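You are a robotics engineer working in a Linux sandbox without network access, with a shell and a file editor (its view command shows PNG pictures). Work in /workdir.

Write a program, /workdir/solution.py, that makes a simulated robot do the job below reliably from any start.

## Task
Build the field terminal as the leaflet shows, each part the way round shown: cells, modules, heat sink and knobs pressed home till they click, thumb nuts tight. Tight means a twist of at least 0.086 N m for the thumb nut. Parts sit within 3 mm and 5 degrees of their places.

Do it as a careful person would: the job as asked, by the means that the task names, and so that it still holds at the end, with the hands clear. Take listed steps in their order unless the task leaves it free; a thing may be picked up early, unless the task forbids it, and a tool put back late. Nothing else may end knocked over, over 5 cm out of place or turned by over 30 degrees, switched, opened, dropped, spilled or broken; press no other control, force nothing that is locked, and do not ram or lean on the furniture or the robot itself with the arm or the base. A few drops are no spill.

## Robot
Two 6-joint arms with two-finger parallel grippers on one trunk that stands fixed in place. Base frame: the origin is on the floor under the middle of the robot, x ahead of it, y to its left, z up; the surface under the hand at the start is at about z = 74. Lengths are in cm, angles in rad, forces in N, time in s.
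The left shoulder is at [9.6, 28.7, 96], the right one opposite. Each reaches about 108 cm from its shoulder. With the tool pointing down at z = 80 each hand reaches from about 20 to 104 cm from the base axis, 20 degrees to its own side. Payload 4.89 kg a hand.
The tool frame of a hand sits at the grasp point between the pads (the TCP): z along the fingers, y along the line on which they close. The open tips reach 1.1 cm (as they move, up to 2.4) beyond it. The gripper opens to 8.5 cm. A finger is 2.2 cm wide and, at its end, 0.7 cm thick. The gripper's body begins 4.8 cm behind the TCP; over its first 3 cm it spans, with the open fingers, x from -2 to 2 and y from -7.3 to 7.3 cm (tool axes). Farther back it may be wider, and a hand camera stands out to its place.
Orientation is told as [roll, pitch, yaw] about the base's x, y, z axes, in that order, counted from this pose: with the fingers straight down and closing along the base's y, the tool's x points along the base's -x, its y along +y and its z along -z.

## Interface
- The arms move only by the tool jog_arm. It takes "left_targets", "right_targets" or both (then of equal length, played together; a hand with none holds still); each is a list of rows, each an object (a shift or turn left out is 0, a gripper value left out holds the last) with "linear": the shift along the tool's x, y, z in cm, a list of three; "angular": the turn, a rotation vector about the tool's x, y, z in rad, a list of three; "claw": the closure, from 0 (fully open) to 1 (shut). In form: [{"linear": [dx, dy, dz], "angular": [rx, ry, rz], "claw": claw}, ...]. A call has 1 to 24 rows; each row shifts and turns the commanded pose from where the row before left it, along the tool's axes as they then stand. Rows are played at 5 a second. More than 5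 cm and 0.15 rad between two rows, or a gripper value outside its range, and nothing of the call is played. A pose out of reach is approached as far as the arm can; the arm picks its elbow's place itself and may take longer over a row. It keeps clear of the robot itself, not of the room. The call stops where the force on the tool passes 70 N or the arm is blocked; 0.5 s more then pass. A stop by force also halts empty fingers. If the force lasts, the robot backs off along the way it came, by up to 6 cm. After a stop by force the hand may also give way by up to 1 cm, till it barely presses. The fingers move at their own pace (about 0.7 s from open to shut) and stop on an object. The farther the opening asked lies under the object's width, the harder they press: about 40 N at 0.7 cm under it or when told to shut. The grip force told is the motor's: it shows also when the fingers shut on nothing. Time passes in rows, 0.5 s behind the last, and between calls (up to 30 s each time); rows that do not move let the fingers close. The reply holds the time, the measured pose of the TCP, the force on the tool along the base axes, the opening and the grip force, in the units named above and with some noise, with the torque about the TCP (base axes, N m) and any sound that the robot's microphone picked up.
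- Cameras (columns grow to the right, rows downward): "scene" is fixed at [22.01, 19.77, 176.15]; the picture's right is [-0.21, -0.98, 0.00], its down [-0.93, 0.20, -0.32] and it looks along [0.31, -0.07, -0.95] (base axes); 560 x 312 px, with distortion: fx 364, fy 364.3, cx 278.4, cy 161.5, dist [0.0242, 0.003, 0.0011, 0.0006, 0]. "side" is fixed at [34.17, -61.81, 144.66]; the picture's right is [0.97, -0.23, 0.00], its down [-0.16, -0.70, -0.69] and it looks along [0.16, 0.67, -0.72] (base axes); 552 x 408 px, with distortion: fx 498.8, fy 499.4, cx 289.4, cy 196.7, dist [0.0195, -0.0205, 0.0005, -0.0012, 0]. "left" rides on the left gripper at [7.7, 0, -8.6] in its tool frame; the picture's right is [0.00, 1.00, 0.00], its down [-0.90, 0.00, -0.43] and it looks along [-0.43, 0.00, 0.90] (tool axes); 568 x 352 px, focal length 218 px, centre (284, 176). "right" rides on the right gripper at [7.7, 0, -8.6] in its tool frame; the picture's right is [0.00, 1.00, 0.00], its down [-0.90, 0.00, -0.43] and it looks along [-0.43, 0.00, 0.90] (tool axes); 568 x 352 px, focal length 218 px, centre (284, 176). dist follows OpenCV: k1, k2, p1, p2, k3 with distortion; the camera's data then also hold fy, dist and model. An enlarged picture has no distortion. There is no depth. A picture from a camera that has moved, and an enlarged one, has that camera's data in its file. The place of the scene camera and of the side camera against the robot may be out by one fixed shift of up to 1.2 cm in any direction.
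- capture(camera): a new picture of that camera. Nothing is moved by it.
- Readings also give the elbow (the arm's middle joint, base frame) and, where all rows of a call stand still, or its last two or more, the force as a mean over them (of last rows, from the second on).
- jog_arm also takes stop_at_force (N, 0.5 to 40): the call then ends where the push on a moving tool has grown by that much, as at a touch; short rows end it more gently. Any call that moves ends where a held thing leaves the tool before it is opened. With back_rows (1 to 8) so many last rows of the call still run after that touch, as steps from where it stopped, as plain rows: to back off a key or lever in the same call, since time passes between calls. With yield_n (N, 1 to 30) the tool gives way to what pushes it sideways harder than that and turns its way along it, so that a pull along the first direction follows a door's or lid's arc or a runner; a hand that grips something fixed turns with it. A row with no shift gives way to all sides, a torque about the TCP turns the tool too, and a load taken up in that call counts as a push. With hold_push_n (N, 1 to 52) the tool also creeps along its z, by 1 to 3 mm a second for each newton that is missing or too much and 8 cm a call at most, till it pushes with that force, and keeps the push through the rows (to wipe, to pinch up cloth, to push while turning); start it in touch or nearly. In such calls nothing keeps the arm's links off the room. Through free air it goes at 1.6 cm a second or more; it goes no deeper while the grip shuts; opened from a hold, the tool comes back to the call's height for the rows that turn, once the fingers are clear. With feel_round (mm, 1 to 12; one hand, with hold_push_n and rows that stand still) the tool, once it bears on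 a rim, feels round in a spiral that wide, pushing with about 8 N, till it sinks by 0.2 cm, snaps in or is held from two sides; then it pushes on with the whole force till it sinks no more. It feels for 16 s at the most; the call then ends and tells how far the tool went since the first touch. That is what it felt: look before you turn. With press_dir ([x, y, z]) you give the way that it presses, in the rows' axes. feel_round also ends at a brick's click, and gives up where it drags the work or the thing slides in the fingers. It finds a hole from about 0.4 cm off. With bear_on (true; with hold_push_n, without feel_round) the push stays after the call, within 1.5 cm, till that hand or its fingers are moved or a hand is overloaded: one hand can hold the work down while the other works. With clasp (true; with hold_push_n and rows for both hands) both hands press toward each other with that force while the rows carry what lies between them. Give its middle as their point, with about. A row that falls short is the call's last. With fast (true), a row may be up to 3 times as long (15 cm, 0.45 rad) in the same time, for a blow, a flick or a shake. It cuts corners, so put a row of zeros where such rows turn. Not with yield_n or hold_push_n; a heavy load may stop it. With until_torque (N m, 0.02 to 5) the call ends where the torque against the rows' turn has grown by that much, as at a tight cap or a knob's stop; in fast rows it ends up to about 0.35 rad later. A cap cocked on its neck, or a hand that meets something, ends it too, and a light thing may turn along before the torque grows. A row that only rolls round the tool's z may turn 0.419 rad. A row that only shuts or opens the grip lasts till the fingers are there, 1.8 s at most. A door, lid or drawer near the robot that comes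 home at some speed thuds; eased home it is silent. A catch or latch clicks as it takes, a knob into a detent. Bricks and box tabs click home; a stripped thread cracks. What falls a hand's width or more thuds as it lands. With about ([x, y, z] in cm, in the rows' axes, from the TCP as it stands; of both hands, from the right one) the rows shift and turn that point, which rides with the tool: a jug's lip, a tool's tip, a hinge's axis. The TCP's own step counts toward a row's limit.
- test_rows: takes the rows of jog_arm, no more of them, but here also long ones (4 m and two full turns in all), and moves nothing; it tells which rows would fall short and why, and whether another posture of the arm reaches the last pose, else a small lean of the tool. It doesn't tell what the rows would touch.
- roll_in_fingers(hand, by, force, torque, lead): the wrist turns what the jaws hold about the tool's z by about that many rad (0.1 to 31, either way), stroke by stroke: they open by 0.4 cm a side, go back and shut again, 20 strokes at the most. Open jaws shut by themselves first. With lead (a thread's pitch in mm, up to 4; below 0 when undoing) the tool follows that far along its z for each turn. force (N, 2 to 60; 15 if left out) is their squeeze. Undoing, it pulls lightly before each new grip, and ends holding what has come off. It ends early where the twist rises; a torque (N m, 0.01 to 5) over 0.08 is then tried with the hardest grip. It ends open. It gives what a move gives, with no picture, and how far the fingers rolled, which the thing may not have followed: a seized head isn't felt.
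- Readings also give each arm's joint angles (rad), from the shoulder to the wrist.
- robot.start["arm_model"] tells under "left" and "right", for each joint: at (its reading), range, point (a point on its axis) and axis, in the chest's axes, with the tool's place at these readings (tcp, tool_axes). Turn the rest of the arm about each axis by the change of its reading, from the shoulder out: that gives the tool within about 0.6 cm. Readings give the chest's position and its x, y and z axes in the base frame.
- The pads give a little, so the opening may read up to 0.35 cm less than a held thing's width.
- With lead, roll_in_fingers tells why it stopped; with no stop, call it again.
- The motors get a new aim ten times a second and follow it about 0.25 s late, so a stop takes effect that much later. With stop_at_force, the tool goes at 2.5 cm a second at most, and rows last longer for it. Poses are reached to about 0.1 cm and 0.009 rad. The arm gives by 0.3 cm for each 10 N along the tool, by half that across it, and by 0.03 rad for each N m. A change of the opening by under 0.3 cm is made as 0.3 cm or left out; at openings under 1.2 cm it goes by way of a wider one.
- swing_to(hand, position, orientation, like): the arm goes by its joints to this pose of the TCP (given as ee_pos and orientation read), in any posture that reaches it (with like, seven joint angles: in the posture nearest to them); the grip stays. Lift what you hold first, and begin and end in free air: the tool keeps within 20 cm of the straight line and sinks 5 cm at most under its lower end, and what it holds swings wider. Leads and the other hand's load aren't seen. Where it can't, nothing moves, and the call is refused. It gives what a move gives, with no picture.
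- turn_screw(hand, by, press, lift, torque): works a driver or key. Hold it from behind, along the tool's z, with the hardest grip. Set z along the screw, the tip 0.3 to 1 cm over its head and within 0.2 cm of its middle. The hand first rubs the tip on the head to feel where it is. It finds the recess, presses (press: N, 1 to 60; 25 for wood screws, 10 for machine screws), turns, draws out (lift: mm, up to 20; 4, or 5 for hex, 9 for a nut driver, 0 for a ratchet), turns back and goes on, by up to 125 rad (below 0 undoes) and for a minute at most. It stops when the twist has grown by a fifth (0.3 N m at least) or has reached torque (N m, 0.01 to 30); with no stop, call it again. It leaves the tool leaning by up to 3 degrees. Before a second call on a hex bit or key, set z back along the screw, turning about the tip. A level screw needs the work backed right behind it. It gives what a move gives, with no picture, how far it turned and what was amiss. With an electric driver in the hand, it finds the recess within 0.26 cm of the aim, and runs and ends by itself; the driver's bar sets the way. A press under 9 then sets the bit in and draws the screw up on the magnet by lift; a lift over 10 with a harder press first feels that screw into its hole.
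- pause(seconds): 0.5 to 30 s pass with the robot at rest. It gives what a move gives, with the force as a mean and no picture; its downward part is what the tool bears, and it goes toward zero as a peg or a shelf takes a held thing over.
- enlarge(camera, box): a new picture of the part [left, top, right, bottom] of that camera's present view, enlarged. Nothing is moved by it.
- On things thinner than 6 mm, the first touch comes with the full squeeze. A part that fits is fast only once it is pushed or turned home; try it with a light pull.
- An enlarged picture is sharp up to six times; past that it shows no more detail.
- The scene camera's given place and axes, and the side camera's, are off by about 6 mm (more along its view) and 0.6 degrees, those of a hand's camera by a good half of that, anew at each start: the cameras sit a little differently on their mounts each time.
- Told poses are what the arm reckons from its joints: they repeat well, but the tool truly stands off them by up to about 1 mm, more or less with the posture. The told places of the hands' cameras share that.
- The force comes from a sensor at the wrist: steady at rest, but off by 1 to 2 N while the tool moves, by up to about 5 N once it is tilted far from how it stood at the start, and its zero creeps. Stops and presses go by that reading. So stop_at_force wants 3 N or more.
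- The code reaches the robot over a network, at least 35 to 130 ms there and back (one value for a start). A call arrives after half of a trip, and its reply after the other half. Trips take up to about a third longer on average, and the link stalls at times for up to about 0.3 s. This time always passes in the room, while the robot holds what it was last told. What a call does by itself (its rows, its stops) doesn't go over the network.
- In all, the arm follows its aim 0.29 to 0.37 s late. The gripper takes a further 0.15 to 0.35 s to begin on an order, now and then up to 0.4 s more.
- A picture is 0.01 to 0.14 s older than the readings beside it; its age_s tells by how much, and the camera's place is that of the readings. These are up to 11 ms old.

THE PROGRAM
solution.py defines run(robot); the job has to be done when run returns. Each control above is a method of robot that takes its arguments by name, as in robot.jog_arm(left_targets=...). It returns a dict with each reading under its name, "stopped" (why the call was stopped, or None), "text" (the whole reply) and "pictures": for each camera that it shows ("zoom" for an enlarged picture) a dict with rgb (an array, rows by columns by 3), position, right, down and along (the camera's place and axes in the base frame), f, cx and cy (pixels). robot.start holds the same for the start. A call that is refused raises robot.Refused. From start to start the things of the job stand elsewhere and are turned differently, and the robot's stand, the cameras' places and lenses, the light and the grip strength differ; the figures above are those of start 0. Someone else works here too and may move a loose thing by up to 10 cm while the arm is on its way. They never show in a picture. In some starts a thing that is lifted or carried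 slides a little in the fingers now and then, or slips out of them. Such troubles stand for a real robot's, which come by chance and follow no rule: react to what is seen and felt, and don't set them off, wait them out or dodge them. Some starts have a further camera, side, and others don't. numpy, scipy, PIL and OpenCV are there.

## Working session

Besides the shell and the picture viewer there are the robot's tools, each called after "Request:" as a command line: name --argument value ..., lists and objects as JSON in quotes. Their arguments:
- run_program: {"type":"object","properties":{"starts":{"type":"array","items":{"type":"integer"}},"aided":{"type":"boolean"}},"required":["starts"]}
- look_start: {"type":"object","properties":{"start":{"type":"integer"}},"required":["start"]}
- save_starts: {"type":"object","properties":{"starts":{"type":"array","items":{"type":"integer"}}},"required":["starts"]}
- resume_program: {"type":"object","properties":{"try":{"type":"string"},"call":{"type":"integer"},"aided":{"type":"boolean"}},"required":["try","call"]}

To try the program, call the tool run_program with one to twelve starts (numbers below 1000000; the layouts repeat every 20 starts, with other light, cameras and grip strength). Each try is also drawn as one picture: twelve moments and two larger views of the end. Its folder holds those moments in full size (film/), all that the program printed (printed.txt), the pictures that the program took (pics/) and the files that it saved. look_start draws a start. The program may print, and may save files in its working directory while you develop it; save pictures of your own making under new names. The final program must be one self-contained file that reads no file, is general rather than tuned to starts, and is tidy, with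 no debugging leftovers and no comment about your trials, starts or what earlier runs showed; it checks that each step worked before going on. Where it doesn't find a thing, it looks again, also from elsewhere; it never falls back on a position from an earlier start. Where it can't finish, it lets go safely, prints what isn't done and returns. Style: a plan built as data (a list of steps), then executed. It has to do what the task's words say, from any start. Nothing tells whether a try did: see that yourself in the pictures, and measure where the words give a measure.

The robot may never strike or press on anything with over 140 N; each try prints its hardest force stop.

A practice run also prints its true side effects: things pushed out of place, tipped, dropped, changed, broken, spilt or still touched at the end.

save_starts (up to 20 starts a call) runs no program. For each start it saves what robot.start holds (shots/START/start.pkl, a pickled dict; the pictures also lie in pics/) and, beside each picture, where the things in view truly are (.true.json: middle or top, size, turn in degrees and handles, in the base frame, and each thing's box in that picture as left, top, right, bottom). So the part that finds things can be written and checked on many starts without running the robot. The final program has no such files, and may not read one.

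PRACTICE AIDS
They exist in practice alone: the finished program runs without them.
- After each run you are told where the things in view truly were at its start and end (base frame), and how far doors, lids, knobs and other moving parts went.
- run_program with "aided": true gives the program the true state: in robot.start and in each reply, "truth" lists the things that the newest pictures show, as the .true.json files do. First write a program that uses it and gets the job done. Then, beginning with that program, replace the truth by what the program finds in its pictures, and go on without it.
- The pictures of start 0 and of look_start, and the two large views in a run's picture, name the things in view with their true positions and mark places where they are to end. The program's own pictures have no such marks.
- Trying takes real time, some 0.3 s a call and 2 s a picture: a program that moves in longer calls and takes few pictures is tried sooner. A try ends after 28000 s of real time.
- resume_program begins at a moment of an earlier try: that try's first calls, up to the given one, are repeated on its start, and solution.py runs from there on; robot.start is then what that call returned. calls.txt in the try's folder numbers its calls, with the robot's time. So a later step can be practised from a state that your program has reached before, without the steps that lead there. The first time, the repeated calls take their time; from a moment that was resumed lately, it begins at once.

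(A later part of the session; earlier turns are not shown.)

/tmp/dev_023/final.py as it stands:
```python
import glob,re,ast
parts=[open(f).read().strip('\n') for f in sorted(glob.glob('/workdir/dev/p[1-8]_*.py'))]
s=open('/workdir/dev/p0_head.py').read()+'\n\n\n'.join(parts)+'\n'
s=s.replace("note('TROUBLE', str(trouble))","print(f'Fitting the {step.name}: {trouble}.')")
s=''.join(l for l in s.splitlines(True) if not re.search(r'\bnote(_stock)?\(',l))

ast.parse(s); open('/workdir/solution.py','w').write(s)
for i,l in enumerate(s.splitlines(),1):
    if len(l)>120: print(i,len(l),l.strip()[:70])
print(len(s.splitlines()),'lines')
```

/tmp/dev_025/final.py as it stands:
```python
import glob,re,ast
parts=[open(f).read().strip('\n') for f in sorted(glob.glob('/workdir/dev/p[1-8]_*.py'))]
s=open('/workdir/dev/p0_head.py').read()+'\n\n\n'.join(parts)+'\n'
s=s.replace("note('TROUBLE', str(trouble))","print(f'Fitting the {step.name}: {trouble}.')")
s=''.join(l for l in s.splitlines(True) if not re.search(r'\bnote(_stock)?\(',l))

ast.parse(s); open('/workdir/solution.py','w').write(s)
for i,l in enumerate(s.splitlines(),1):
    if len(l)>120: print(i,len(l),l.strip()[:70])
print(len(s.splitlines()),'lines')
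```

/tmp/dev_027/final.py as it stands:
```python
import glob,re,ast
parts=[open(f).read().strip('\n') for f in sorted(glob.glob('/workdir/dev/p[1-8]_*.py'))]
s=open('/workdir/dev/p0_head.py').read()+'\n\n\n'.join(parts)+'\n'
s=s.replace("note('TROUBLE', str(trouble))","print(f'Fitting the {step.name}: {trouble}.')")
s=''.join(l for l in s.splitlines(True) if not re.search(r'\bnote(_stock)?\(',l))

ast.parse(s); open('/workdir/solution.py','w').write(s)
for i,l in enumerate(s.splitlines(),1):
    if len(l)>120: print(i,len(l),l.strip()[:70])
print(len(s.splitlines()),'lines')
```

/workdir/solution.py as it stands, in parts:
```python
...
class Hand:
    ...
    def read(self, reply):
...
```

```bash
cd /workdir && python3 dev/final.py && wc -l solution.py && python3 -c "import ast;ast.parse(open('solution.py').read())" && cat dev/p8_job.py
```

```text
2000 lines
2000 solution.py
# ----------------------------------------------------------------------------
# The work
# ----------------------------------------------------------------------------

STATIONS = [(38, -28), (58, -28), (78, -28), (78, 5), (58, 5), (38, 5), (38, 38), (58, 38), (78, 38)]
OVERVIEW = (114, 0, 454, 211)
CARRY = TABLE + 6.5
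COARSE, FINE = ((0.6, 0.4), (0.25, 0.15, 0.1, 0.06)), ((0.3, 0.2), (0.15, 0.1, 0.06))
SIDEWAYS = np.vstack([np.eye(2), -np.eye(2)])
NUDGES = np.array([(0, 0), (-0.7, 0), (1, 0), (0, 1), (0, -1), (-2, 0), (2, 0), (0, 2), (0, -2)])
TIGHT = 0.15


def freedom(kind, slide, sink, tip, spin):
    """How far a part's pose may be off, without the turns that leave its look the same."""
    return np.array([slide, slide, sink, 0 if kind is CELL else tip, tip, spin if kind.period else 0])


def best_fit(fits):
    return max(fits, key=lambda result: result[1])


class Job:
    def __init__(self, robot):
        self.bench, self.sounds, self.tried = Bench(), [], []
        self.hands = self.left, self.right = Hand(robot, 'left', self.sounds), Hand(robot, 'right', self.sounds)
        self.hand = self.right

    # Getting about

    def go(self, goal, opening=None):
        """Travels to the goal: gently with a load, and by feel where there is little room."""
        hand = self.hand
        gap, points = self.bench.route(hand, goal)
        guard = {'stop_at_force': 15} if gap < 0.6 or hand.bumped else {}
        hand.move(*points, opening=opening, stride=2.2 if hand.load else 4.5, **guard)

    def use(self, hand):
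        if hand is not self.hand:
            self.go(self.hand.rest)
            self.hand = hand

    def lift(self):
        """Straight up, till the fingers and their load are above the case."""
        hand = self.hand
        lowest = apply(hand.aim, list(product((-1.1, 1.1), (0,), (2.6,))))[:, 2].min()
        if hand.load:
            lowest = min(lowest, hand.load.kind.corners(hand.aim @ hand.load.pose)[:, 2].min())
        if lowest < CARRY - 0.1:
            hand.move(raised(hand.aim, CARRY - lowest), stride=1.5)

    def hover(self, x, y, dx, dy):
        """Takes the camera high above the bench, this far aside of a place that it is to see."""
        pitch = 0.06 - np.arctan2(max(x - 69, 0), 42)
        self.go(camera_at(max(min(x, 69) + dx, 33), y + dy, TABLE + 42, 0, pitch))

    def lookout(self, tool, opening):
        """A pose over the given one from which the camera looks down on the part."""
        poses = [raised(tool @ shift(x=-aside), rise) for aside in (6, 3, 0) for rise in (9, 12, 15)]
        poses = [pose for pose in poses if self.hand.reaches(pose)] or [raised(tool, 8)]
        return max(poses, key=lambda pose: min(self.bench.clearance([pose], opening), 1.5))

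    # Looking

    def prepare(self):
        for _ in range(3):
            try:
                if self.survey():
                    return
            except Trouble as trouble:
                print(f'While surveying the bench: {trouble}.')
        raise Stuck('the case is not to be seen')

    def survey(self):
        """Finds the case and makes sure of it from high above, calibrates on it, and takes stock of the bench."""
        bench = self.bench
        self.left.move(self.left.rest)
        stations, bench.records = self.photograph()
        for sighting in CASE.sightings(stations)[:3]:
            bench.case = sighting.pose
            self.hover(*bench.case[:2, 3], -6, 0)
            if self.measure_case([self.case_view(2)]) and self.calibrate(self.left) and self.calibrate(self.right):
                bench.take_stock(stations)
                note_stock(self.bench)
                return True
        return False

    def record(self, case=None):
        return Record(self.hand, self.hand.aim, self.hand.look_at_box(*OVERVIEW), case)

    def photograph(self):
        """Three neighbouring views of each part of the bench, and a record of the first."""
        stations = []
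        for x, y in STATIONS:
            self.use(self.left if y > 20 else self.right)
            stations.append([])
            for dx, dy in ((0, 0), (-4, 2), (-2, -3.4)):
                self.hover(x, y, dx, dy)
                stations[-1].append(self.record())
        return [[record.view for record in records] for records in stations], [records[0] for records in stations]

    def record_case(self):
        """Pictures the case as it is now, so that anything that falls into it will stand out."""
        bench = self.bench
        self.go(camera_at(*bench.case[:2, 3], TABLE + 30, 0, 0.06))
        bench.records = [record for record in bench.records if record.case is None] + [self.record(bench.case)]

    def calibrate(self, hand):
        """Finds how the hand's camera sits on its mount, from views all round the case."""
        bench = self.bench
        self.use(hand)
        for _ in range(2):
            views = []
            middle = bench.case[:3, 3] + (0, 0, 2)
            for yaw, pitch in ((-2.36, 0), (-0.79, 0), (-0.79, -0.45), (0.79, -0.45), (0.79, 0), (2.36, 0)):
                yaw, slant = yaw + hand.wrist_middle(middle), 0.15 - pitch
                sight = np.array([np.cos(yaw) * np.sin(slant), np.sin(yaw) * np.sin(slant), -np.cos(slant)])
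                self.go(camera_at(*(middle - 23 * sight), yaw, pitch))
                views.append(hand.look(CASE.corners(bench.case, 0.5), 0))
            x = start = np.r_[np.zeros(6), bench.case[:2, 3], heading(bench.case)]
            spread = np.array([0.5] * 3 + [0.01] * 3 + [2, 2, 0.2])
            for reaches in ((1.2, 0.8, 0.5), (0.3, 0.2, 0.1, 0.06)):
                groups = [Edges(view, CASE.solids, on_table(*x[6:]), 0.3) for view in views]
                x, share = solve(groups, lambda x, view: inv(view.told @ twist(x[:6])) @ on_table(*x[6:]),
                                 x, start, spread, reaches)
                hand.mount[:] = twist(x[:6])
            note('calibrated', hand.side, x, share)
            if share > 0.72:
                bench.case = on_table(*x[6:])
                return True
            hand.mount[:] = np.eye(4)
            self.search_case()
        return False

    def search_case(self):
        """Looks for the case round the place where it stood."""
        bench, look = self.bench, Look(self.bench.built, TURN, 0.2)
        self.hover(*bench.case[:2, 3], -6, 0)
        view = self.case_view(12)
        place = look.search([view], spread_places(bench.case[:2, 3], 11, look.step, look.yaws[::2]))[1]
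        note('searched case', place)
        bench.case = on_table(*place)

    def case_view(self, pad=0.0):
        hand = self.hand
        view = hand.look(apply(self.bench.case, CASE.look.bounds + np.sign(CASE.look.bounds) * (pad, pad, 0)), 0)
        if hand.load:
            view.clutter.append((hand.load.kind.solids, hand.part()))
        return view

    def measure_case(self, views, around=()):
        """Updates the case's pose. False if the views don't show it where it was."""
        bench = self.bench
        level = on_table(*bench.case[:2, 3], heading(bench.case))
        pose, share = fit(views, bench.built, level, (1, 1, 0.15, 0.003, 0.003, 0.1), ((1.0, 0.6),) + FINE, 0.2, around)
        note('  case', six(inv(bench.case) @ pose), share)
        if share > 0.55:
            bench.case = pose
        return share > 0.55

    def confirm(self, spot):
        """Looks closely at the part or, failing that, at its like nearby. Returns the spot and the view."""
        hand, kind = self.hand, spot.kind
        nearby = [seen for seen in kind.sightings([[hand.look()]], self.bench.hidden)
                  if seen.score > 0.55 and distance(seen.pose, spot.pose) < 12 and not self.bench.known(seen)]
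        nearby.sort(key=lambda seen: 0.3 * (distance(seen.pose, spot.pose) > 3) - seen.score)
        note('  nearby', [(round(float(s.score), 2), *s.pose[:2, 3].round(1).tolist()) for s in nearby[:4]])
        for seen in nearby[:2] + [spot]:
            view = hand.look(kind.corners(seen.pose, 1.2))
            if kind.period:
                guess = seen.pose @ turn(z=kind.period * round(heading(inv(seen.pose) @ spot.pose) / kind.period))
            else:
                guess = shift(*seen.pose[:3, 3])
            guesses = [guess, spot.pose] if distance(guess, spot.pose) < 3 else [guess]
            pose, share = self.fit_upright(view, kind, guesses)
            note('  close look', six(inv(spot.pose) @ pose), share)
            if share > 0.68:
                return Spot(kind, pose, CONFIRMED, sure=True), view
        return None, None

    @staticmethod
    def fit_upright(view, kind, guesses):
        """The pose on the bench, near one of the guesses, that suits the view best, and the share of edges met."""
        def fitted(guess, rounds):
            return fit([view], kind.plain, guess, freedom(kind, 1, 0, 0, 0.2), rounds, 0.1)

        if kind is RADIO:
            guesses = guesses + [guess @ shift(y=2.3) @ turn(z=np.pi) for guess in guesses]
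        best = best_fit(fitted(guess, rounds) for guess in guesses for rounds in (COARSE, FINE[1:]))
        for step in (0.2 * kind.look.radius, 0.1 * kind.look.radius):
            if best[1] < 0.9:
                best = best_fit([best] + [fitted(best[0] @ shift(*step * way), FINE) for way in SIDEWAYS])
        return best

    def fit_anyhow(self, views, spot):
        """The spot that suits the views best when the part may also be tilted or lie the other way round."""
        kind, spread, scene = spot.kind, freedom(spot.kind, 0.8, 0.8, 0.3, 0.3), self.bench.scene()
        middle, centre, spacing = shift(*kind.middle), shift(*spot.middle), 0.08 + 0.02 * kind.look.radius

        def fitted(guess):
            pose, share = fit(views, kind.solids, guess, spread, COARSE, spacing, scene, faint=True)
            seen, whole = (sum(len(Edges(view, kind.solids, pose, spacing, around, True).points) for view in views)
                           for around in (scene, ()))
            sunk = max(TABLE - 0.3 - apply(pose, kind.vertices)[:, 2].min(), 0)
            return pose, share * min(seen / (0.6 * whole + 1), 1) - sunk

        best = fitted(spot.pose)
        if kind.period or abs(spot.pose[2, 2]) < 0.7:
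            best = best_fit([best, fitted(centre @ turn(z=np.pi) @ inv(centre) @ spot.pose)])
        leans = [sign * np.eye(3)[axis] for axis in (0, 1) for sign in (1, -1) if spread[3 + axis]]
        for size in (0.5, 0.25):
            best = best_fit([best] + [fitted(best[0] @ middle @ turn(*size * lean) @ inv(middle)) for lean in leans])
        return Spot(kind, *best)

    @staticmethod
    def right_way_up(views, spot):
        """Knobs and nuts look much the same from both ends; the bore or the collar tells which is the underside."""
        kind, middle = spot.kind, shift(*spot.kind.middle)

        def evidence(pose):
            around = [(kind.solids, pose)]
            count = sum(len(Edges(view, kind.solids[:1], pose, 0.06, around).points) for view in views)
            share = count and fit(views, kind.solids[:1], pose, (0.05, 0.05, 0.03, 0, 0, 0), FINE[1:], 0.06, around)[1]
            note('   underside', tilt(pose), count, share)
            return count * (share - 0.45)

        return replace(spot, pose=max((spot.pose, spot.pose @ middle @ turn(x=np.pi) @ inv(middle)), key=evidence))

    def examine(self, kind, site, change=None):
        """Looks from three sides for a part that may lie anyhow at the site, where it shows as a change.
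        Returns its likeliest spot, with the score 0 if there is none."""
        bench, reach = self.bench, 1.5 + 0.5 * kind.look.radius
        if self.hand.sign * site[1] < -14:
            self.use(self.left if self.hand is self.right else self.right)
        views, wide = [], reach + kind.look.radius
        space = apply(on_table(*site[:2], 0), list(product((-wide, wide), (-wide, wide), (0, 4))))
        for dx, dy in ((0, 0), (-12, 9), (-12, -9)):
            self.hover(*site[:2], dx, dy)
            views.append(self.hand.look(space, 0))

        def new(spot):
            possible = spot.score > 0.25 and bench.skyline.gap(spot.middle[None]) > 0 and not bench.known(spot)
            return possible and (change is None or change.at(spot.middle) > 0.08)

        fits = [(self.fit_anyhow(views, spot), spot) for spot in list(filter(new, kind.strays(views, site, reach)))[:6]]
        for f, s in fits: note('   stray', s.score, s.middle, f.score, f.middle, tilt(f.pose), heading(f.pose), change and change.at(f.middle))
        for fine, rough in fits:
            fine.score *= min(rough.score / 0.55, 1) * max(0.88 ** len(self.tried_at(fine)), 0.6)
        doubt = 0.01 if kind in bench.touched else 0.1
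        fits = [(fine, fine.score * rough.score ** 0.3 - doubt * tilt(fine.pose)) for fine, rough in fits if new(fine)]
        spot = best_fit(fits + [(Spot(kind, shift(*site), 0.0), 0.0)])[0]
        return self.right_way_up(views, spot) if fits and kind in (KNOB, NUT) else spot

    def compare(self, kind, record):
        """Takes a record's view again, and tells what has changed in it."""
        bench = self.bench
        self.use(record.hand)
        self.go(record.tool)
        view = self.record().view
        if record.case is None:
            return Change(kind, record.view, view, np.eye(4), bench.vacated, CASE.corners(bench.case, 0.3))
        self.measure_case([view])
        return Change(kind, record.view, view, bench.case @ inv(record.case), bench.vacated)

    def search(self, kind, site):
        """Looks for a lost part wherever something has changed, from the site outward, and ever less choosily."""
        best, visited = Spot(kind, shift(*site), 0.0), []
        for count, record in enumerate(sorted(self.bench.records, key=lambda record: record.remoteness(site))):
            change, enough = self.compare(kind, record), max(0.64 - 0.04 * count, 0.45)
            note('  changes', record.case is not None, [(*p[:2].round(1).tolist(), round(change.at(p), 2)) for p in change.sites()])
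            for point in sorted(change.sites(), key=lambda point: np.linalg.norm(point - site)):
                if best.score < 0.76 and all(np.linalg.norm(point - other) > 1.5 for other in visited):
                    visited.append(point)
                    best = max(best, self.examine(kind, point, change), key=lambda spot: spot.score)
            if best.score >= enough:
                break
        return best

    def look_again(self, kind):
        """Surveys the whole bench anew for this kind. A clear sighting goes before all else."""
        bench = self.bench
        sightings = kind.sightings(self.photograph()[0], bench.hidden)
        unknown = [spot for spot in sightings if spot.score > 0.4 and not bench.known(spot)]
        bench.spots += [replace(spot, score=spot.score + URGENT * (spot.score > 0.76)) for spot in unknown[:5]]
        bench.spots.append(Spot(kind, bench.case, 0.7, astray=True))
< truncated lines 289-421 >
...        return False
        views, spread = [self.case_view()], (0.5, 0.5, 0.5, 0.08, 0.08, 0.05)
        pose, share = best_fit(fit(views, bench.built, raised(bench.case, by), spread, COARSE, 0.2) for by in (0, 1))
        note('  lifted', six(inv(bench.case) @ pose), share)
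        if share < 0.4 or apply(pose @ inv(bench.case), start[:3, 3])[2] < start[2, 3] + 0.6:
            return True
        hand.feel(start)
        return False

    def measure_load(self, margin=0.7):
        """Updates the pose of the part between the fingers. Returns the view, or None if that doesn't show the part
        or shows that a small one has slid: one view can't tell well enough where to."""
        hand, kind, scene = self.hand, self.hand.load.kind, self.bench.scene()
        pose = hand.part()
        view = hand.look(kind.corners(pose, margin))

        def fitted(guess, *spread):
            return fit([view], kind.solids, guess, freedom(kind, *spread), FINE, 0.08, scene)

        found = fitted(pose, 0.3, 0.01, 0.003, 0.05)
        sunk = best_fit(fitted(raised(pose, -drop), 0.04, 0.2, 0.003, 0.02) for drop in (0, 0.3, 0.6, -0.3))
        free = fit([view], kind.solids, sunk[0], freedom(kind, 0.4, 0.3, 0.1, 0.05), COARSE, 0.08, scene)
        note('  load', *[f'{six(inv(pose) @ f[0])[:3]}/{f[1]:.2f}' for f in (found, sunk, free)], six(inv(pose) @ free[0])[3:])
        if free[1] > found[1] + (-0.01 if kind.large else 0.08):
            found = free
        if found[1] < 0.5:
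            return None
        hand.load.pose = inv(hand.pose) @ found[0]
        slide = apply(found[0] - pose, kind.middle) @ hand.pose[:3, :3]
        note('  slide', slide)
        return view if kind.large or np.hypot(slide[0], slide[2]) < 0.16 else None

    def put_down(self):
        """Sets the part down where there is room, as upright as the tool can hold it."""
        hand, bench = self.hand, self.bench
        load, kind = hand.load, hand.load.kind
        self.lift()
        place, up = bench.open_place(kind, hand), (DOWN @ load.pose)[:3, 2]
        pitch = np.clip(-np.arctan2(up[0], up[2]), -0.87, 0.87)
        tools = []
        for swing in (0, 1, -1, 2, -2, 3, -3, 4):
            tool = tool_at(0, 0, 0, hand.yaw_of(hand.aim) + swing * TURN / 8, pitch)
            corners = kind.corners(tool @ load.pose)
            tools.append(shift(*(place - np.r_[corners.mean(0)[:2], corners[:, 2].min()])) @ tool)
        tool = max(tools, key=lambda tool: (hand.reaches(raised(tool, 7)) and hand.wrist_spare(tool) > 0.4,
                                            min(bench.clearance([tool], load.grip.width + 1.4),
                                                bench.wrist_clearance(hand, [tool]), 2)))
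        self.go(raised(tool, CARRY - TABLE))
        if hand.feel(raised(tool, 1.8)):
            hand.feel(raised(tool, -0.6), 5, 0.15)
        pose = hand.part()
        note('  put down', pose[:3, 3], tilt(pose), pitch)
        if hand.holding() and tilt(pose) < 0.2 and not (kind.lift or load.grip.tumble):
            bench.enter(Spot(kind, on_table(*pose[:2, 3], heading(pose)), URGENT, sure=True))
        else:
            bench.enter(Spot(kind, pose, URGENT))
        hand.load = None
        hand.fingers(min(load.grip.width + 1.4, FULL_OPEN))
        self.lift()

    def let_go(self):
        """Puts down whatever is held, or notes where it was lost, and takes the hand up."""
        hand = self.hand
        if hand.holding():
            self.put_down()
        elif hand.load:
            self.bench.lose(hand.load.kind, hand.part())
            hand.load = None
        self.lift()

    def fetch(self, step):
        """Ends holding the part in a grip with which it can be fitted."""
        for _ in range(12):
            if self.hand.holding() and (self.hand.load.tries or self.in_guides(step)):
                return
            self.let_go()
            self.pick(step.kind)
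        raise Stuck(f'the {step.name} could not be gripped well')

    # Fitting a part

    def misfit(self, step, pose):
        """How far a part is from its place: sideways, upward and by the angle."""
        kind, middle = step.kind, shift(*step.kind.middle)
        off = inv(self.bench.case @ shift(*step.seat) @ middle) @ pose @ middle
        slant = abs(np.arcsin(off[2, 0])) if kind is CELL else tilt(off)
        return np.hypot(*off[:2, 3]), off[2, 3], max(slant, abs(wrap(heading(off), kind.period)) if kind.period else 0)

    def in_guides(self, step):
        aside, above, angle = self.misfit(step, self.hand.part())
        return aside < 0.4 and above < step.inside and angle < 0.15

    def seat_for(self, step):
        """The part's pose in the case, turned about its own axis as suits the hand."""
        hand, bench, load = self.hand, self.bench, self.hand.load
        base = shift(*step.seat) @ shift(*step.kind.middle) @ turn(x=step.roll) @ shift(*-step.kind.middle)
        own = 0.0 if step.kind.period else heading(DOWN @ load.pose)

        def merit(seat):
            tool = bench.case @ seat @ inv(load.pose)
            gap = bench.clearance([raised(tool, 6)], hand.opening)
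            return min(gap, 1.5) + min(hand.wrist_spare(tool), 0.4) * 5 + 0.1 * hand.wrist_spare(tool)

        return max((base @ turn(z=own + angle) for angle in step.turns), key=merit)

    def approach(self, step):
        """Brings the part over its seat. Returns the seat, and views of the case and the pin from the way there."""
        hand, bench, load = self.hand, self.bench, self.hand.load
        self.lift()
        for _ in range(3):
            seat = self.seat_for(step)
            tool = bench.case @ seat @ inv(load.pose)
            self.go(self.lookout(raised(tool, CARRY - TABLE - step.seat[2] - 9), hand.opening))
            views = [self.case_view()]
            if self.measure_case(views):
                if step.pin:
                    views.append(hand.look(step.kind.corners(bench.case @ seat, 0.3)))
                self.go(raised(bench.case @ seat @ inv(load.pose), CARRY - TABLE - step.seat[2]))
                return seat, views
            self.search_case()
        raise Trouble('the case is not to be seen')

    def pin_offset(self, step, views):
        """How far the pin that takes the part stands from where the case's pose puts it."""
        hand, bench = self.hand, self.bench
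        solids = pin(*step.seat[:2], step.pin, step.seat[2] + 0.1, step.seat[2] + step.entry)
        around = [(PLATE.solids, bench.case @ shift(z=RIM + 0.05))]
        views[-1].clutter.append((step.kind.solids, hand.part()))
        rounds = (0.15, 0.1), (0.08, 0.05)
        pose, share = fit(views, solids, bench.case, (0.1, 0.1, 0.05, 0, 0, 0), rounds, 0.05, around)
        note('  pin', six(inv(bench.case) @ pose), share)
        return pose @ inv(bench.case) if share > 0.5 else np.eye(4)

    def align(self, goal):
        """Brings the part to this pose. The joints stick a little, so the hand comes in
        the same way each time and corrects its aim by what it missed the time before."""
        hand, load = self.hand, self.hand.load
        aim = goal @ inv(load.pose)
        side = 0.35 * unit(np.cross((0, 0, 1), aim[:3, 3] - hand.base))
        for gain in (1.0, 0.8, 0.7, 0.7, 0.7):
            above = raised(aim, 0.6)
            aside = shift(*side) @ above @ turn(0.015, 0.015, 0.015)
            if not hand.play(hand.line(hand.aim, aside, 1.0) + [aside, above, above, raised(aim, 0.3), aim], rest=2):
                raise Trouble(f'the {hand.side} arm was stopped: {hand.stopped}')
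            pose = hand.part()
            miss = (load.kind.corners(pose) - load.kind.corners(goal))[:, :2]
            if np.linalg.norm(miss, axis=1).max() < 0.04 + 0.002 * load.kind.look.radius:
                break
            rest = inv(pose) @ goal
            aim = aim @ load.pose @ twist(gain * np.r_[rest[:3, 3], rotvec(rest)]) @ inv(load.pose)
        note('  align', (pose - goal)[:3, 3], rotvec(pose @ inv(goal)))

    def back_out(self, step):
        hand = self.hand
        hand.move(raised(hand.aim, step.entry + 1.0 - self.misfit(step, hand.part())[1]), stride=0.5)

    def insert(self, step):
        """Lowers the part into its guides."""
        hand, bench, load = self.hand, self.bench, self.hand.load
        load.tries -= 1
        seat, earlier = self.approach(step)
        for dx, dy in NUDGES * (0.055 if step.pin else 0.09):
            if not hand.feel(raised(bench.case @ seat @ inv(load.pose), step.entry + 1.6), rest=2):
                raise Trouble(f'the {step.name} was stopped on its way down: {hand.stopped}')
            view = hand.holding() and self.measure_load(1.3 if step.pin else 0.7)
            if not view:
                load.tries = 0
                raise Trouble(f'the {step.name} is not in the fingers as it should be')
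            if not self.measure_case([self.case_view()] + earlier[:1]):
                raise Trouble('the case is not where it was')
            target = shift(*hand.pose[:2, :2] @ (dx, dy)) @ bench.case @ seat
            if step.pin:
                target = self.pin_offset(step, earlier[1:] + [view]) @ target
            earlier = []
            self.align(raised(target, step.entry + 0.35))
            hand.feel(raised(hand.aim, (step.hang or -0.3) - step.entry - 0.35), 5, 0.12, rest=2 * bool(step.hang))
            note('  touch', (hand.part() - target)[:3, 3], hand.force)
            if hand.holding() and (step.finish == 'lay' and not step.hang or not self.in_guides(step)):
                hand.push(8)
                note('  push', (hand.part() - target)[:3, 3], hand.force)
                hand.ease()
            if not hand.holding():
                raise Trouble(f'the {step.name} left the fingers')
            if self.in_guides(step) or self.clicked():
                return
            self.back_out(step)
        raise Trouble(f'the {step.name} does not go in')

    def clicked(self):
        return any('snap' in sound or 'click' in sound for sound in self.sounds)

    def lay(self, step):
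        self.release(0.4)

    def click(self, step):
        """Presses the part, harder and harder, till it is heard to click."""
        hand = self.hand
        for force in (15, 25, 35, 45):
            if not self.clicked():
                hand.push(force)
                note('  push', force, self.misfit(step, hand.part())[1], hand.force)
        hand.ease()
        note('  eased', hand.force, (hand.pose - hand.aim)[:3, 3])
        if not self.clicked():
            hand.load.tries = 0
            self.back_out(step)
            raise Trouble(f'the {step.name} does not click')
        self.release(0.8 if step.pin else 0.4)

    def screw(self, step):
        """Runs the nut down its stud and makes sure that it stands up to the twist."""
        hand, bench, load = self.hand, self.bench, self.hand.load
        for _ in range(7):
            hand.read(hand.call('roll_in_fingers', hand=hand.side, by=25, force=15, torque=TIGHT, lead=0.8))
            hand.aim, stiff = hand.pose, hand.stopped
            if hand.opening < 1.0:
                raise Trouble(f'the {step.name} came off its stud')
            guess = shift(*hand.part()[:3, 3])
            pose, share = fit([hand.look(NUT.corners(guess, 1.0))], NUT.solids, guess, (0.5, 0.5, 0.1, 0, 0, 0),
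                              COARSE, 0.08, bench.scene())
            note('  rolled', stiff, six(inv(guess) @ pose), share, 'height', pose[2, 3] - TABLE, guess[2, 3] - TABLE)
            pose = pose if share > 0.5 else guess
            hand.move(tool_at(*pose[:2, 3], pose[2, 3] + load.grip.pose()[2, 3], hand.yaw_of(hand.pose)), stride=0.5)
            load.pose = inv(hand.pose) @ pose
            if stiff and self.resists():
                return self.release(0.8)
        raise Stuck(f'the {step.name} does not come tight')

    def resists(self):
        hand = self.hand
        if hand.yaw_of(hand.aim) - hand.wrist_middle(hand.aim[:3, 3]) < -2.4:
            hand.move(hand.aim @ turn(z=-1.0))
        hand.fingers(0.0)
        stopped = not hand.play([hand.aim @ turn(z=0.03 * k) for k in range(1, 17)], rest=0, until_torque=TIGHT)
        note('  twist', stopped, hand.opening)
        hand.fingers(hand.load.grip.width + 0.8)
        return stopped

    def release(self, gap):
        hand = self.hand
        width, hand.load = hand.load.grip.width, None
        hand.fingers(width + gap)
        hand.move(hand.aim @ shift(z=-2.5), stride=0.7, rest=0)
        self.lift()

    def inspect(self, step):
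        """Checks by sight that the part sits in its place."""
        hand, bench, kind = self.hand, self.bench, step.kind

        def in_place(pose, slack):
            return (np.abs(self.misfit(step, pose)) < slack * np.array([0.25, 0.25, 0.07])).all()

        self.go(self.lookout(raised(hand.aim, -9), hand.opening))
        self.measure_case([self.case_view()], [(kind.solids, bench.case @ shift(*step.seat))])
        seat = bench.case @ shift(*step.seat)
        pose, share = fit([hand.look(kind.corners(seat, 0.8))], kind.solids, seat, freedom(kind, 0.3, 0.1, 0.05, 0.05),
                          FINE, 0.08, bench.scene())
        note('  seated', six(inv(seat) @ pose), share)
        if share > 0.55 and in_place(pose, 1):
            return
        spot, felt = self.examine(kind, apply(seat, kind.middle)), step.finish != 'lay'
        if in_place(spot.pose, 2.5 if felt else 1) if spot.score > 0.5 else felt:
            return
        bench.lose(kind, seat)
        self.sounds.clear()
        raise Trouble(f'the {step.name} is not in its place')

    def do(self, step):
        self.sounds.clear()
        for attempt in range(12):
            try:
                note('=====', step.name)
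                if not attempt:
                    self.record_case()
                self.fetch(step)
                if not self.in_guides(step):
                    self.insert(step)
                {'lay': self.lay, 'click': self.click, 'screw': self.screw}[step.finish](step)
                self.inspect(step)
                return self.bench.add(step)
            except Trouble as trouble:
                note('TROUBLE', str(trouble))
        raise Stuck(f'the {step.name} could not be fitted')

    def withdraw(self):
        for _ in range(3):
            try:
                self.let_go()
                return self.go(self.hand.rest)
            except Trouble as trouble:
                print(f'While clearing the hands: {trouble}.')


def run(robot):
    job = Job(robot)
    try:
        job.prepare()
        for step in PLAN:
            job.do(step)
    except Exception as reason:
        note(traceback.format_exc()[-700:])
        print(f'Stopped: {reason}.')
    job.withdraw()
    left_over = [step.name for step in PLAN if step not in job.bench.done]
    print('Not done: ' + ', '.join(left_over) if left_over else 'The terminal is built.')
```

```bash
cd /workdir && sed -n 205,345p dev/p8_job.py
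```

```text
            return pose, share * min(seen / (0.6 * whole + 1), 1) - sunk

        best = fitted(spot.pose)
        if kind.period or abs(spot.pose[2, 2]) < 0.7:
            best = best_fit([best, fitted(centre @ turn(z=np.pi) @ inv(centre) @ spot.pose)])
        leans = [sign * np.eye(3)[axis] for axis in (0, 1) for sign in (1, -1) if spread[3 + axis]]
        for size in (0.5, 0.25):
            best = best_fit([best] + [fitted(best[0] @ middle @ turn(*size * lean) @ inv(middle)) for lean in leans])
        return Spot(kind, *best)

    @staticmethod
    def right_way_up(views, spot):
        """Knobs and nuts look much the same from both ends; the bore or the collar tells which is the underside."""
        kind, middle = spot.kind, shift(*spot.kind.middle)

        def evidence(pose):
            around = [(kind.solids, pose)]
            count = sum(len(Edges(view, kind.solids[:1], pose, 0.06, around).points) for view in views)
            share = count and fit(views, kind.solids[:1], pose, (0.05, 0.05, 0.03, 0, 0, 0), FINE[1:], 0.06, around)[1]
            note('   underside', tilt(pose), count, share)
            return count * (share - 0.45)

        return replace(spot, pose=max((spot.pose, spot.pose @ middle @ turn(x=np.pi) @ inv(middle)), key=evidence))

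    def examine(self, kind, site, change=None):
        """Looks from three sides for a part that may lie anyhow at the site, where it shows as a change.
        Returns its likeliest spot, with the score 0 if there is none."""
        bench, reach = self.bench, 1.5 + 0.5 * kind.look.radius
        if self.hand.sign * site[1] < -14:
            self.use(self.left if self.hand is self.right else self.right)
        views, wide = [], reach + kind.look.radius
        space = apply(on_table(*site[:2], 0), list(product((-wide, wide), (-wide, wide), (0, 4))))
        for dx, dy in ((0, 0), (-12, 9), (-12, -9)):
            self.hover(*site[:2], dx, dy)
            views.append(self.hand.look(space, 0))

        def new(spot):
            possible = spot.score > 0.25 and bench.skyline.gap(spot.middle[None]) > 0 and not bench.known(spot)
            return possible and (change is None or change.at(spot.middle) > 0.08)

        fits = [(self.fit_anyhow(views, spot), spot) for spot in list(filter(new, kind.strays(views, site, reach)))[:6]]
        for f, s in fits: note('   stray', s.score, s.middle, f.score, f.middle, tilt(f.pose), heading(f.pose), change and change.at(f.middle))
        for fine, rough in fits:
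            fine.score *= min(rough.score / 0.55, 1) * max(0.88 ** len(self.tried_at(fine)), 0.6)
        doubt = 0.01 if kind in bench.touched else 0.1
        fits = [(fine, fine.score * rough.score ** 0.3 - doubt * tilt(fine.pose)) for fine, rough in fits if new(fine)]
        spot = best_fit(fits + [(Spot(kind, shift(*site), 0.0), 0.0)])[0]
        return self.right_way_up(views, spot) if fits and kind in (KNOB, NUT) else spot

    def compare(self, kind, record):
        """Takes a record's view again, and tells what has changed in it."""
        bench = self.bench
        self.use(record.hand)
        self.go(record.tool)
        view = self.record().view
        if record.case is None:
            return Change(kind, record.view, view, np.eye(4), bench.vacated, CASE.corners(bench.case, 0.3))
        self.measure_case([view])
        return Change(kind, record.view, view, bench.case @ inv(record.case), bench.vacated)

    def search(self, kind, site):
        """Looks for a lost part wherever something has changed, from the site outward, and ever less choosily."""
        best, visited = Spot(kind, shift(*site), 0.0), []
        for count, record in enumerate(sorted(self.bench.records, key=lambda record: record.remoteness(site))):
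            change, enough = self.compare(kind, record), max(0.64 - 0.04 * count, 0.45)
            note('  changes', record.case is not None, [(*p[:2].round(1).tolist(), round(change.at(p), 2)) for p in change.sites()])
            for point in sorted(change.sites(), key=lambda point: np.linalg.norm(point - site)):
                if best.score < 0.76 and all(np.linalg.norm(point - other) > 1.5 for other in visited):
                    visited.append(point)
                    best = max(best, self.examine(kind, point, change), key=lambda spot: spot.score)
            if best.score >= enough:
                break
        return best

    def look_again(self, kind):
        """Surveys the whole bench anew for this kind. A clear sighting goes before all else."""
        bench = self.bench
        sightings = kind.sightings(self.photograph()[0], bench.hidden)
        unknown = [spot for spot in sightings if spot.score > 0.4 and not bench.known(spot)]
        bench.spots += [replace(spot, score=spot.score + URGENT * (spot.score > 0.76)) for spot in unknown[:5]]
        bench.spots.append(Spot(kind, bench.case, 0.7, astray=True))

    # Picking a part up

    def tried_at(self, spot):
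        """The grips that have failed here."""
        return [grip for grip, point in self.tried if np.linalg.norm(point - spot.middle) < 1.5]

    def grasp_for(self, spot):
        """The hand and grip that take this part best, if any does; a grip fit for the case is preferred."""
        bench, tried, choices = self.bench, self.tried_at(spot), [(-np.inf, None, None)]
        near = [solid for solid in bench.built
                if np.linalg.norm(apply(bench.case, solid.middle) - spot.middle) < solid.radius + 10]
        case = Solids(near) if near and not spot.sure else None
        for grip in chain(*(grip.variants(spot) for grip in GRIPS if grip.kind is spot.kind)):
            tool, ground = spot.pose @ grip.pose(), spot.pose @ grip.ground()
            if tilt(tool @ DOWN) > 1.0:
                continue
            poses = [spot.pose @ grip.pose(above) for above in (0, 1, 2, 5, 8)]
            gap = min(bench.clearance(poses, self.opening_for(spot, grip), ignore=spot, case=case),
                      bench.clearance([tool], grip.width, ignore=spot, case=case) + 0.1)
            merit = min(gap, 1.2) + 0.03 * min(gap, 5) + 4 * min(gap - 0.05, 0)
            merit += 0.9 * (grip.fits and spot.sure and not grip.less) - 0.5 * grip.less - 0.3 * bool(grip.aside)
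            merit -= 0.3 * abs(wrap(grip.tumble * TURN / 4 + grip.lean)) + 0.3 * tilt(ground) + 0.5 * abs(tool[2, 1])
            merit -= 1.5 * sum(map(grip.resembles, tried)) + 6 * max(TABLE - ground[2, 3] - grip.tip - 0.05, 0)
            for hand in self.hands if spot.sure or gap > -1.2 else ():
                within = hand.sign * tool[1, 3] > -14 and hand.reaches(raised(tool, 8))
                if within and bench.wrist_clearance(hand, [tool]) > 0:
                    ease = 0.02 * hand.wrist_spare(tool) - 0.3 * (hand.wrist_spare(tool) < 0.25)
                    ease += 0.003 * hand.sign * tool[1, 3] + 0.04 * (hand is self.hand)
                    choices.append((merit + ease, hand, grip))
        note('  grasp', spot.middle, tilt(spot.pose), *[c[1] and (c[1].side, round(c[2].turn, 2), c[2].tumble, c[2].lean, c[2].less, round(float(c[2].aside), 1), round(float(c[0]), 1)) for c in [max(choices, key=lambda c: c[0])]])
        return max(choices, key=lambda choice: choice[0])[1:]

    @staticmethod
    def opening_for(spot, grip):
        return min(grip.width + (1.4 if spot.sure else 0.9), FULL_OPEN)

    def pick(self, kind):
        """Takes hold of a part of this kind, wherever it lies."""
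        bench, surveys = self.bench, 0
        for attempt in range(24):
            if attempt == 6 or not bench.candidates(kind):
                if surveys == 3:
                    break
                surveys += 1
                self.look_again(kind)
            spot, choosy = bench.candidates(kind)[0], attempt < 12
            if spot.sure and not choosy:
                spot.sure, spot.score = False, URGENT
            spot = spot if spot.sure else self.locate(spot, choosy)
            if spot and self.take(spot):
                self.tried.clear()
                return
        raise Stuck(f'no {kind.name} could be picked up')

    def locate(self, expected, choosy):
        """Finds how a part lies whose place is only roughly known. A mere guess has to be borne out well.
        While `choosy`, a part that stands on the bench is left to be measured from close by."""
        bench, kind = self.bench, expected.kind
        spot = (self.search if expected.astray else self.examine)(kind, expected.middle)
```

```bash
cd /workdir && cat dev/p7_bench.py; cat /tmp/rp.py; python3 -m pyflakes solution.py 2>&1 | head
```

```text
# ----------------------------------------------------------------------------
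# What is known of the bench, and free ways across it
# ----------------------------------------------------------------------------

CONFIRMED, URGENT = 2.0, 3.0


@dataclass(eq=False)
class Load:
    """A part between the fingers, its pose in the tool frame, and how often it may yet be tried in this grip."""
    kind: Kind
    grip: Grip
    pose: np.ndarray
    tries: int


@dataclass(eq=False)
class Record:
    """A view to compare later ones with, and where the hand was for it. One of the case has that one's pose."""
    hand: Hand
    tool: np.ndarray
    view: View
    case: np.ndarray = None

    def remoteness(self, point):
        middle = self.view.at_height([self.view.size / 2], TABLE)[0]
        return np.linalg.norm((point - middle)[:2]) - (8 if self.case is not None else 0)


class Bench:
    def __init__(self):
        self.case, self.built, self.done = None, list(CASE.solids), []
        self.spots, self.vacated, self.records, self.touched = [], [], [], set()
        self.skyline = Skyline(np.zeros((0, 3)))

    def wanted(self):
        return Counter(step.kind for step in PLAN if step not in self.done)

    def add(self, step):
        self.done.append(step)
        self.built += [solid.moved(shift(*step.seat)) for solid in step.kind.solids]

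    def scene(self):
        return [(self.built, self.case)]

    def candidates(self, kind):
        return sorted((spot for spot in self.spots if spot.kind is kind), key=lambda spot: -spot.score)

    def loose(self):
        """The spots that most likely hold the parts still to be fitted."""
        return [spot for kind, count in self.wanted().items() for spot in self.candidates(kind)[:count]]

    def enter(self, spot):
        self.spots = [s for s in self.spots if s.kind is not spot.kind or distance(s.pose, spot.pose) > 1.4] + [spot]
        return spot

    def known(self, spot):
        """Whether this is a part that is fitted already, or another one that lies where it always did."""
        poses = [self.case @ shift(*step.seat) for step in self.done if step.kind is spot.kind]
        poses += [other.pose for other in self.loose() if other.sure and other.kind is spot.kind]
        return any(np.linalg.norm(apply(pose, spot.kind.middle) - spot.middle) < 1.2 for pose in poses)

    def lose(self, kind, pose):
        """Notes that a part has to be looked for, round this pose."""
        self.enter(Spot(kind, pose, URGENT, astray=True))

    def take_away(self, spot):
        self.spots.remove(spot)
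        if spot.sure:
            self.vacated.append(spot)

    def hidden(self, view, point):
        """Whether the case or something tall stands between the camera and this point."""
        ray = point + np.arange(0, 26, 0.4)[:, None] * unit(view.pose[:3, 3] - point)
        return self.skyline.gap(ray).min() < 0.2 or box_gap(ray, self.case, CASE.look.bounds * (1, 1, 0.7)).min() == 0

    def take_stock(self, stations):
        """Finds the tall things and the loose parts in the views of a survey."""
        tall = np.vstack([tall_points(views) for views in stations])
        tall = tall[(box_gap(tall, self.case, CASE.look.bounds) > 2) & (tall[:, 2] > TABLE + 3.2)]
        self.skyline = Skyline(np.vstack([tall, leaflet_points(tall)]))
        seen = [spot for kind in self.wanted() for spot in kind.sightings(stations, self.hidden) if spot.score > 0.45]
        for spot in seen:
            rivals = [other.score for other in seen if other.kind is not spot.kind
                      and box_gap(spot.pose[:3, 3], other.pose, other.kind.look.bounds) < 0.3 + other.kind.lift]
            score = spot.score - 2 * (max([spot.score] + rivals) - spot.score)
            if score > 0.45:
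                self.spots.append(replace(spot, score=score, sure=score > 0.78))

    def gap(self, points, ignore=None, case=None):
        """How far points are from the things on the bench. The case is a closed box unless its solids are given."""
        gaps = [self.skyline.gap(points)]
        gaps += [box_gap(points, s.pose, s.kind.look.bounds) + 0.2 for s in self.loose() if s.sure and s is not ignore]
        if case:
            gaps.append(case.gap(apply(inv(self.case), points)))
        elif self.case is not None:
            gaps.append(box_gap(points, self.case, CASE.look.bounds * (1, 1, 1.1)) + 0.2)
        return np.min(gaps, axis=0)

    def clearance(self, poses, opening, load=None, ignore=None, case=None):
        """The least gap between the hand, at these poses, and the things on the bench."""
        balls = hand_balls(opening)
        if load:
            balls = np.vstack([balls, np.c_[load.kind.corners(load.pose), np.zeros(8)]])
        points = np.array([apply(pose, balls[:, :3]) for pose in poses])
        return float((self.gap(points, ignore, case) - balls[:, 3]).min())

    def wrist_clearance(self, hand, poses):
        """The least gap under the wrist, which comes low where the tool leans far."""
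        points = np.array([hand.wrist_housings(pose) for pose in poses if tilt(pose @ DOWN) > 0.55]).reshape(-1, 3)
        return float(np.minimum(self.gap(points), points[:, 2] - TABLE).min() - 5.5) if len(points) else np.inf

    def route(self, hand, goal):
        """The least gap on the way to the goal, and waypoints as low and as direct as the things in between allow."""
        def least_gap(poses):
            return min(self.clearance(poses, hand.opening, hand.load), self.wrist_clearance(hand, poses))

        start, routes = hand.aim, []
        ends = least_gap([start, goal])
        for rise, out, back in sorted(product((0, 4, 9, 15, 22), (0, 6, 13), (0, 6, 13)), key=sum):
            height = min(start[2, 3], goal[2, 3]) + rise
            first, last = (raised(pose, max(height - pose[2, 3], 0)) for pose in (start, goal))
            points = [first, shift(x=-out) @ first, shift(x=-back) @ last, last, goal]
            points = [b for a, b in zip([start] + points, points) if not np.allclose(a, b)] or [goal]
            poses = [pose for a, b in zip([start] + points, points) for pose in hand.line(a, b, 2.0)]
            if all(hand.reaches(pose) for pose in points[:-1]):
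                routes.append((least_gap(poses), points))
                if routes[-1][0] > min(2.0, ends - 0.1):
                    break
        return max(routes, key=lambda route: route[0], default=(0, [goal]))

    def free(self, points):
        """Whether the survey showed nothing but the bench at these points."""
        votes = np.zeros(len(points))
        for view in (record.view for record in self.records):
            pixels = view.project(points)
            votes += view.shown(pixels) * np.where(bare(lookup(balanced(view), pixels)), 1, -1)
        return votes > 0

    def open_place(self, kind, hand):
        """A point of the bench, close to the hand, with room for this part and the fingers, where it hasn't lain."""
        x, y = np.meshgrid(np.arange(36, 76, 1.5), hand.sign * np.arange(-10, 41, 1.5))
        points = np.c_[x.ravel(), y.ravel(), np.full(x.size, TABLE)]
        spots = self.loose() + [spot for spot in self.vacated if spot.kind is kind]
        gaps = [box_gap(points, spot.pose, spot.kind.look.bounds) for spot in spots]
        gaps.append(box_gap(points, self.case, CASE.look.bounds) - 3)
        room = np.minimum(np.min(gaps, axis=0) - kind.look.radius, self.skyline.gap(points) - 7)
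        around = spread_places((0, 0), kind.look.radius + 1.5, 0.7, [0])[:, :3]
        order = np.argsort(np.linalg.norm(points[:, :2] - hand.pose[:2, 3], axis=1) - 15 * np.minimum(room, 4))
        return next((points[i] for i in order if self.free(points[i] + around).all()), points[order[0]])
import sys,glob,json,cv2,numpy as np,importlib.util
def load(path='/workdir/solution.py'):
    spec=importlib.util.spec_from_file_location('sol',path); S=importlib.util.module_from_spec(spec); sys.modules['sol']=S; spec.loader.exec_module(S); return S
def view(S,f,gains=1.0,spoil=None):
    d=json.load(open(f)); d['rgb']=cv2.imread(f[:-5]+'.png')[...,::-1].copy()
    if spoil: d["rgb"]=spoil(d["rgb"])
    v=S.View(d,gains,np.eye(4),[])
    lens=S.shift(*S.CAMERA)@S.turn(y=-S.CAMERA_TILT)@S.turn(z=np.pi/2)
    return d,v,lens
def stations(S,run,spoil=None):
    G={}
    for side in ('left','right'):
        im=cv2.imread(f'/workdir/runs/{run}/pics/000_{side}.png')[...,::-1].copy()
        if spoil: im=spoil(im)
        G[side]=S.bench_gains(cv2.GaussianBlur(im,(0,0),1.5),np.inf)
    fs=sorted(glob.glob(f'/workdir/runs/{run}/pics/*_zoom.json'))[:27]
    vs=[]
    for i,f in enumerate(fs):
        d,v,lens=view(S,f,G['right' if i<18 else 'left'],spoil)
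        v.clutter=[(S.gripper_shape(8.5),v.told@S.inv(lens))]
        vs.append(v)
    return [vs[i:i+3] for i in range(0,27,3)]
if __name__=='__main__':
    S=load()
    for run in sys.argv[1:]:
        st=stations(S,run)
        print(run,[(s.pose[:2,3].round(1).tolist(),round(np.degrees(S.heading(s.pose))),round(float(s.score),2)) for s in S.CASE.sightings(st)[:4]])
python3.13: No module named pyflakes
```

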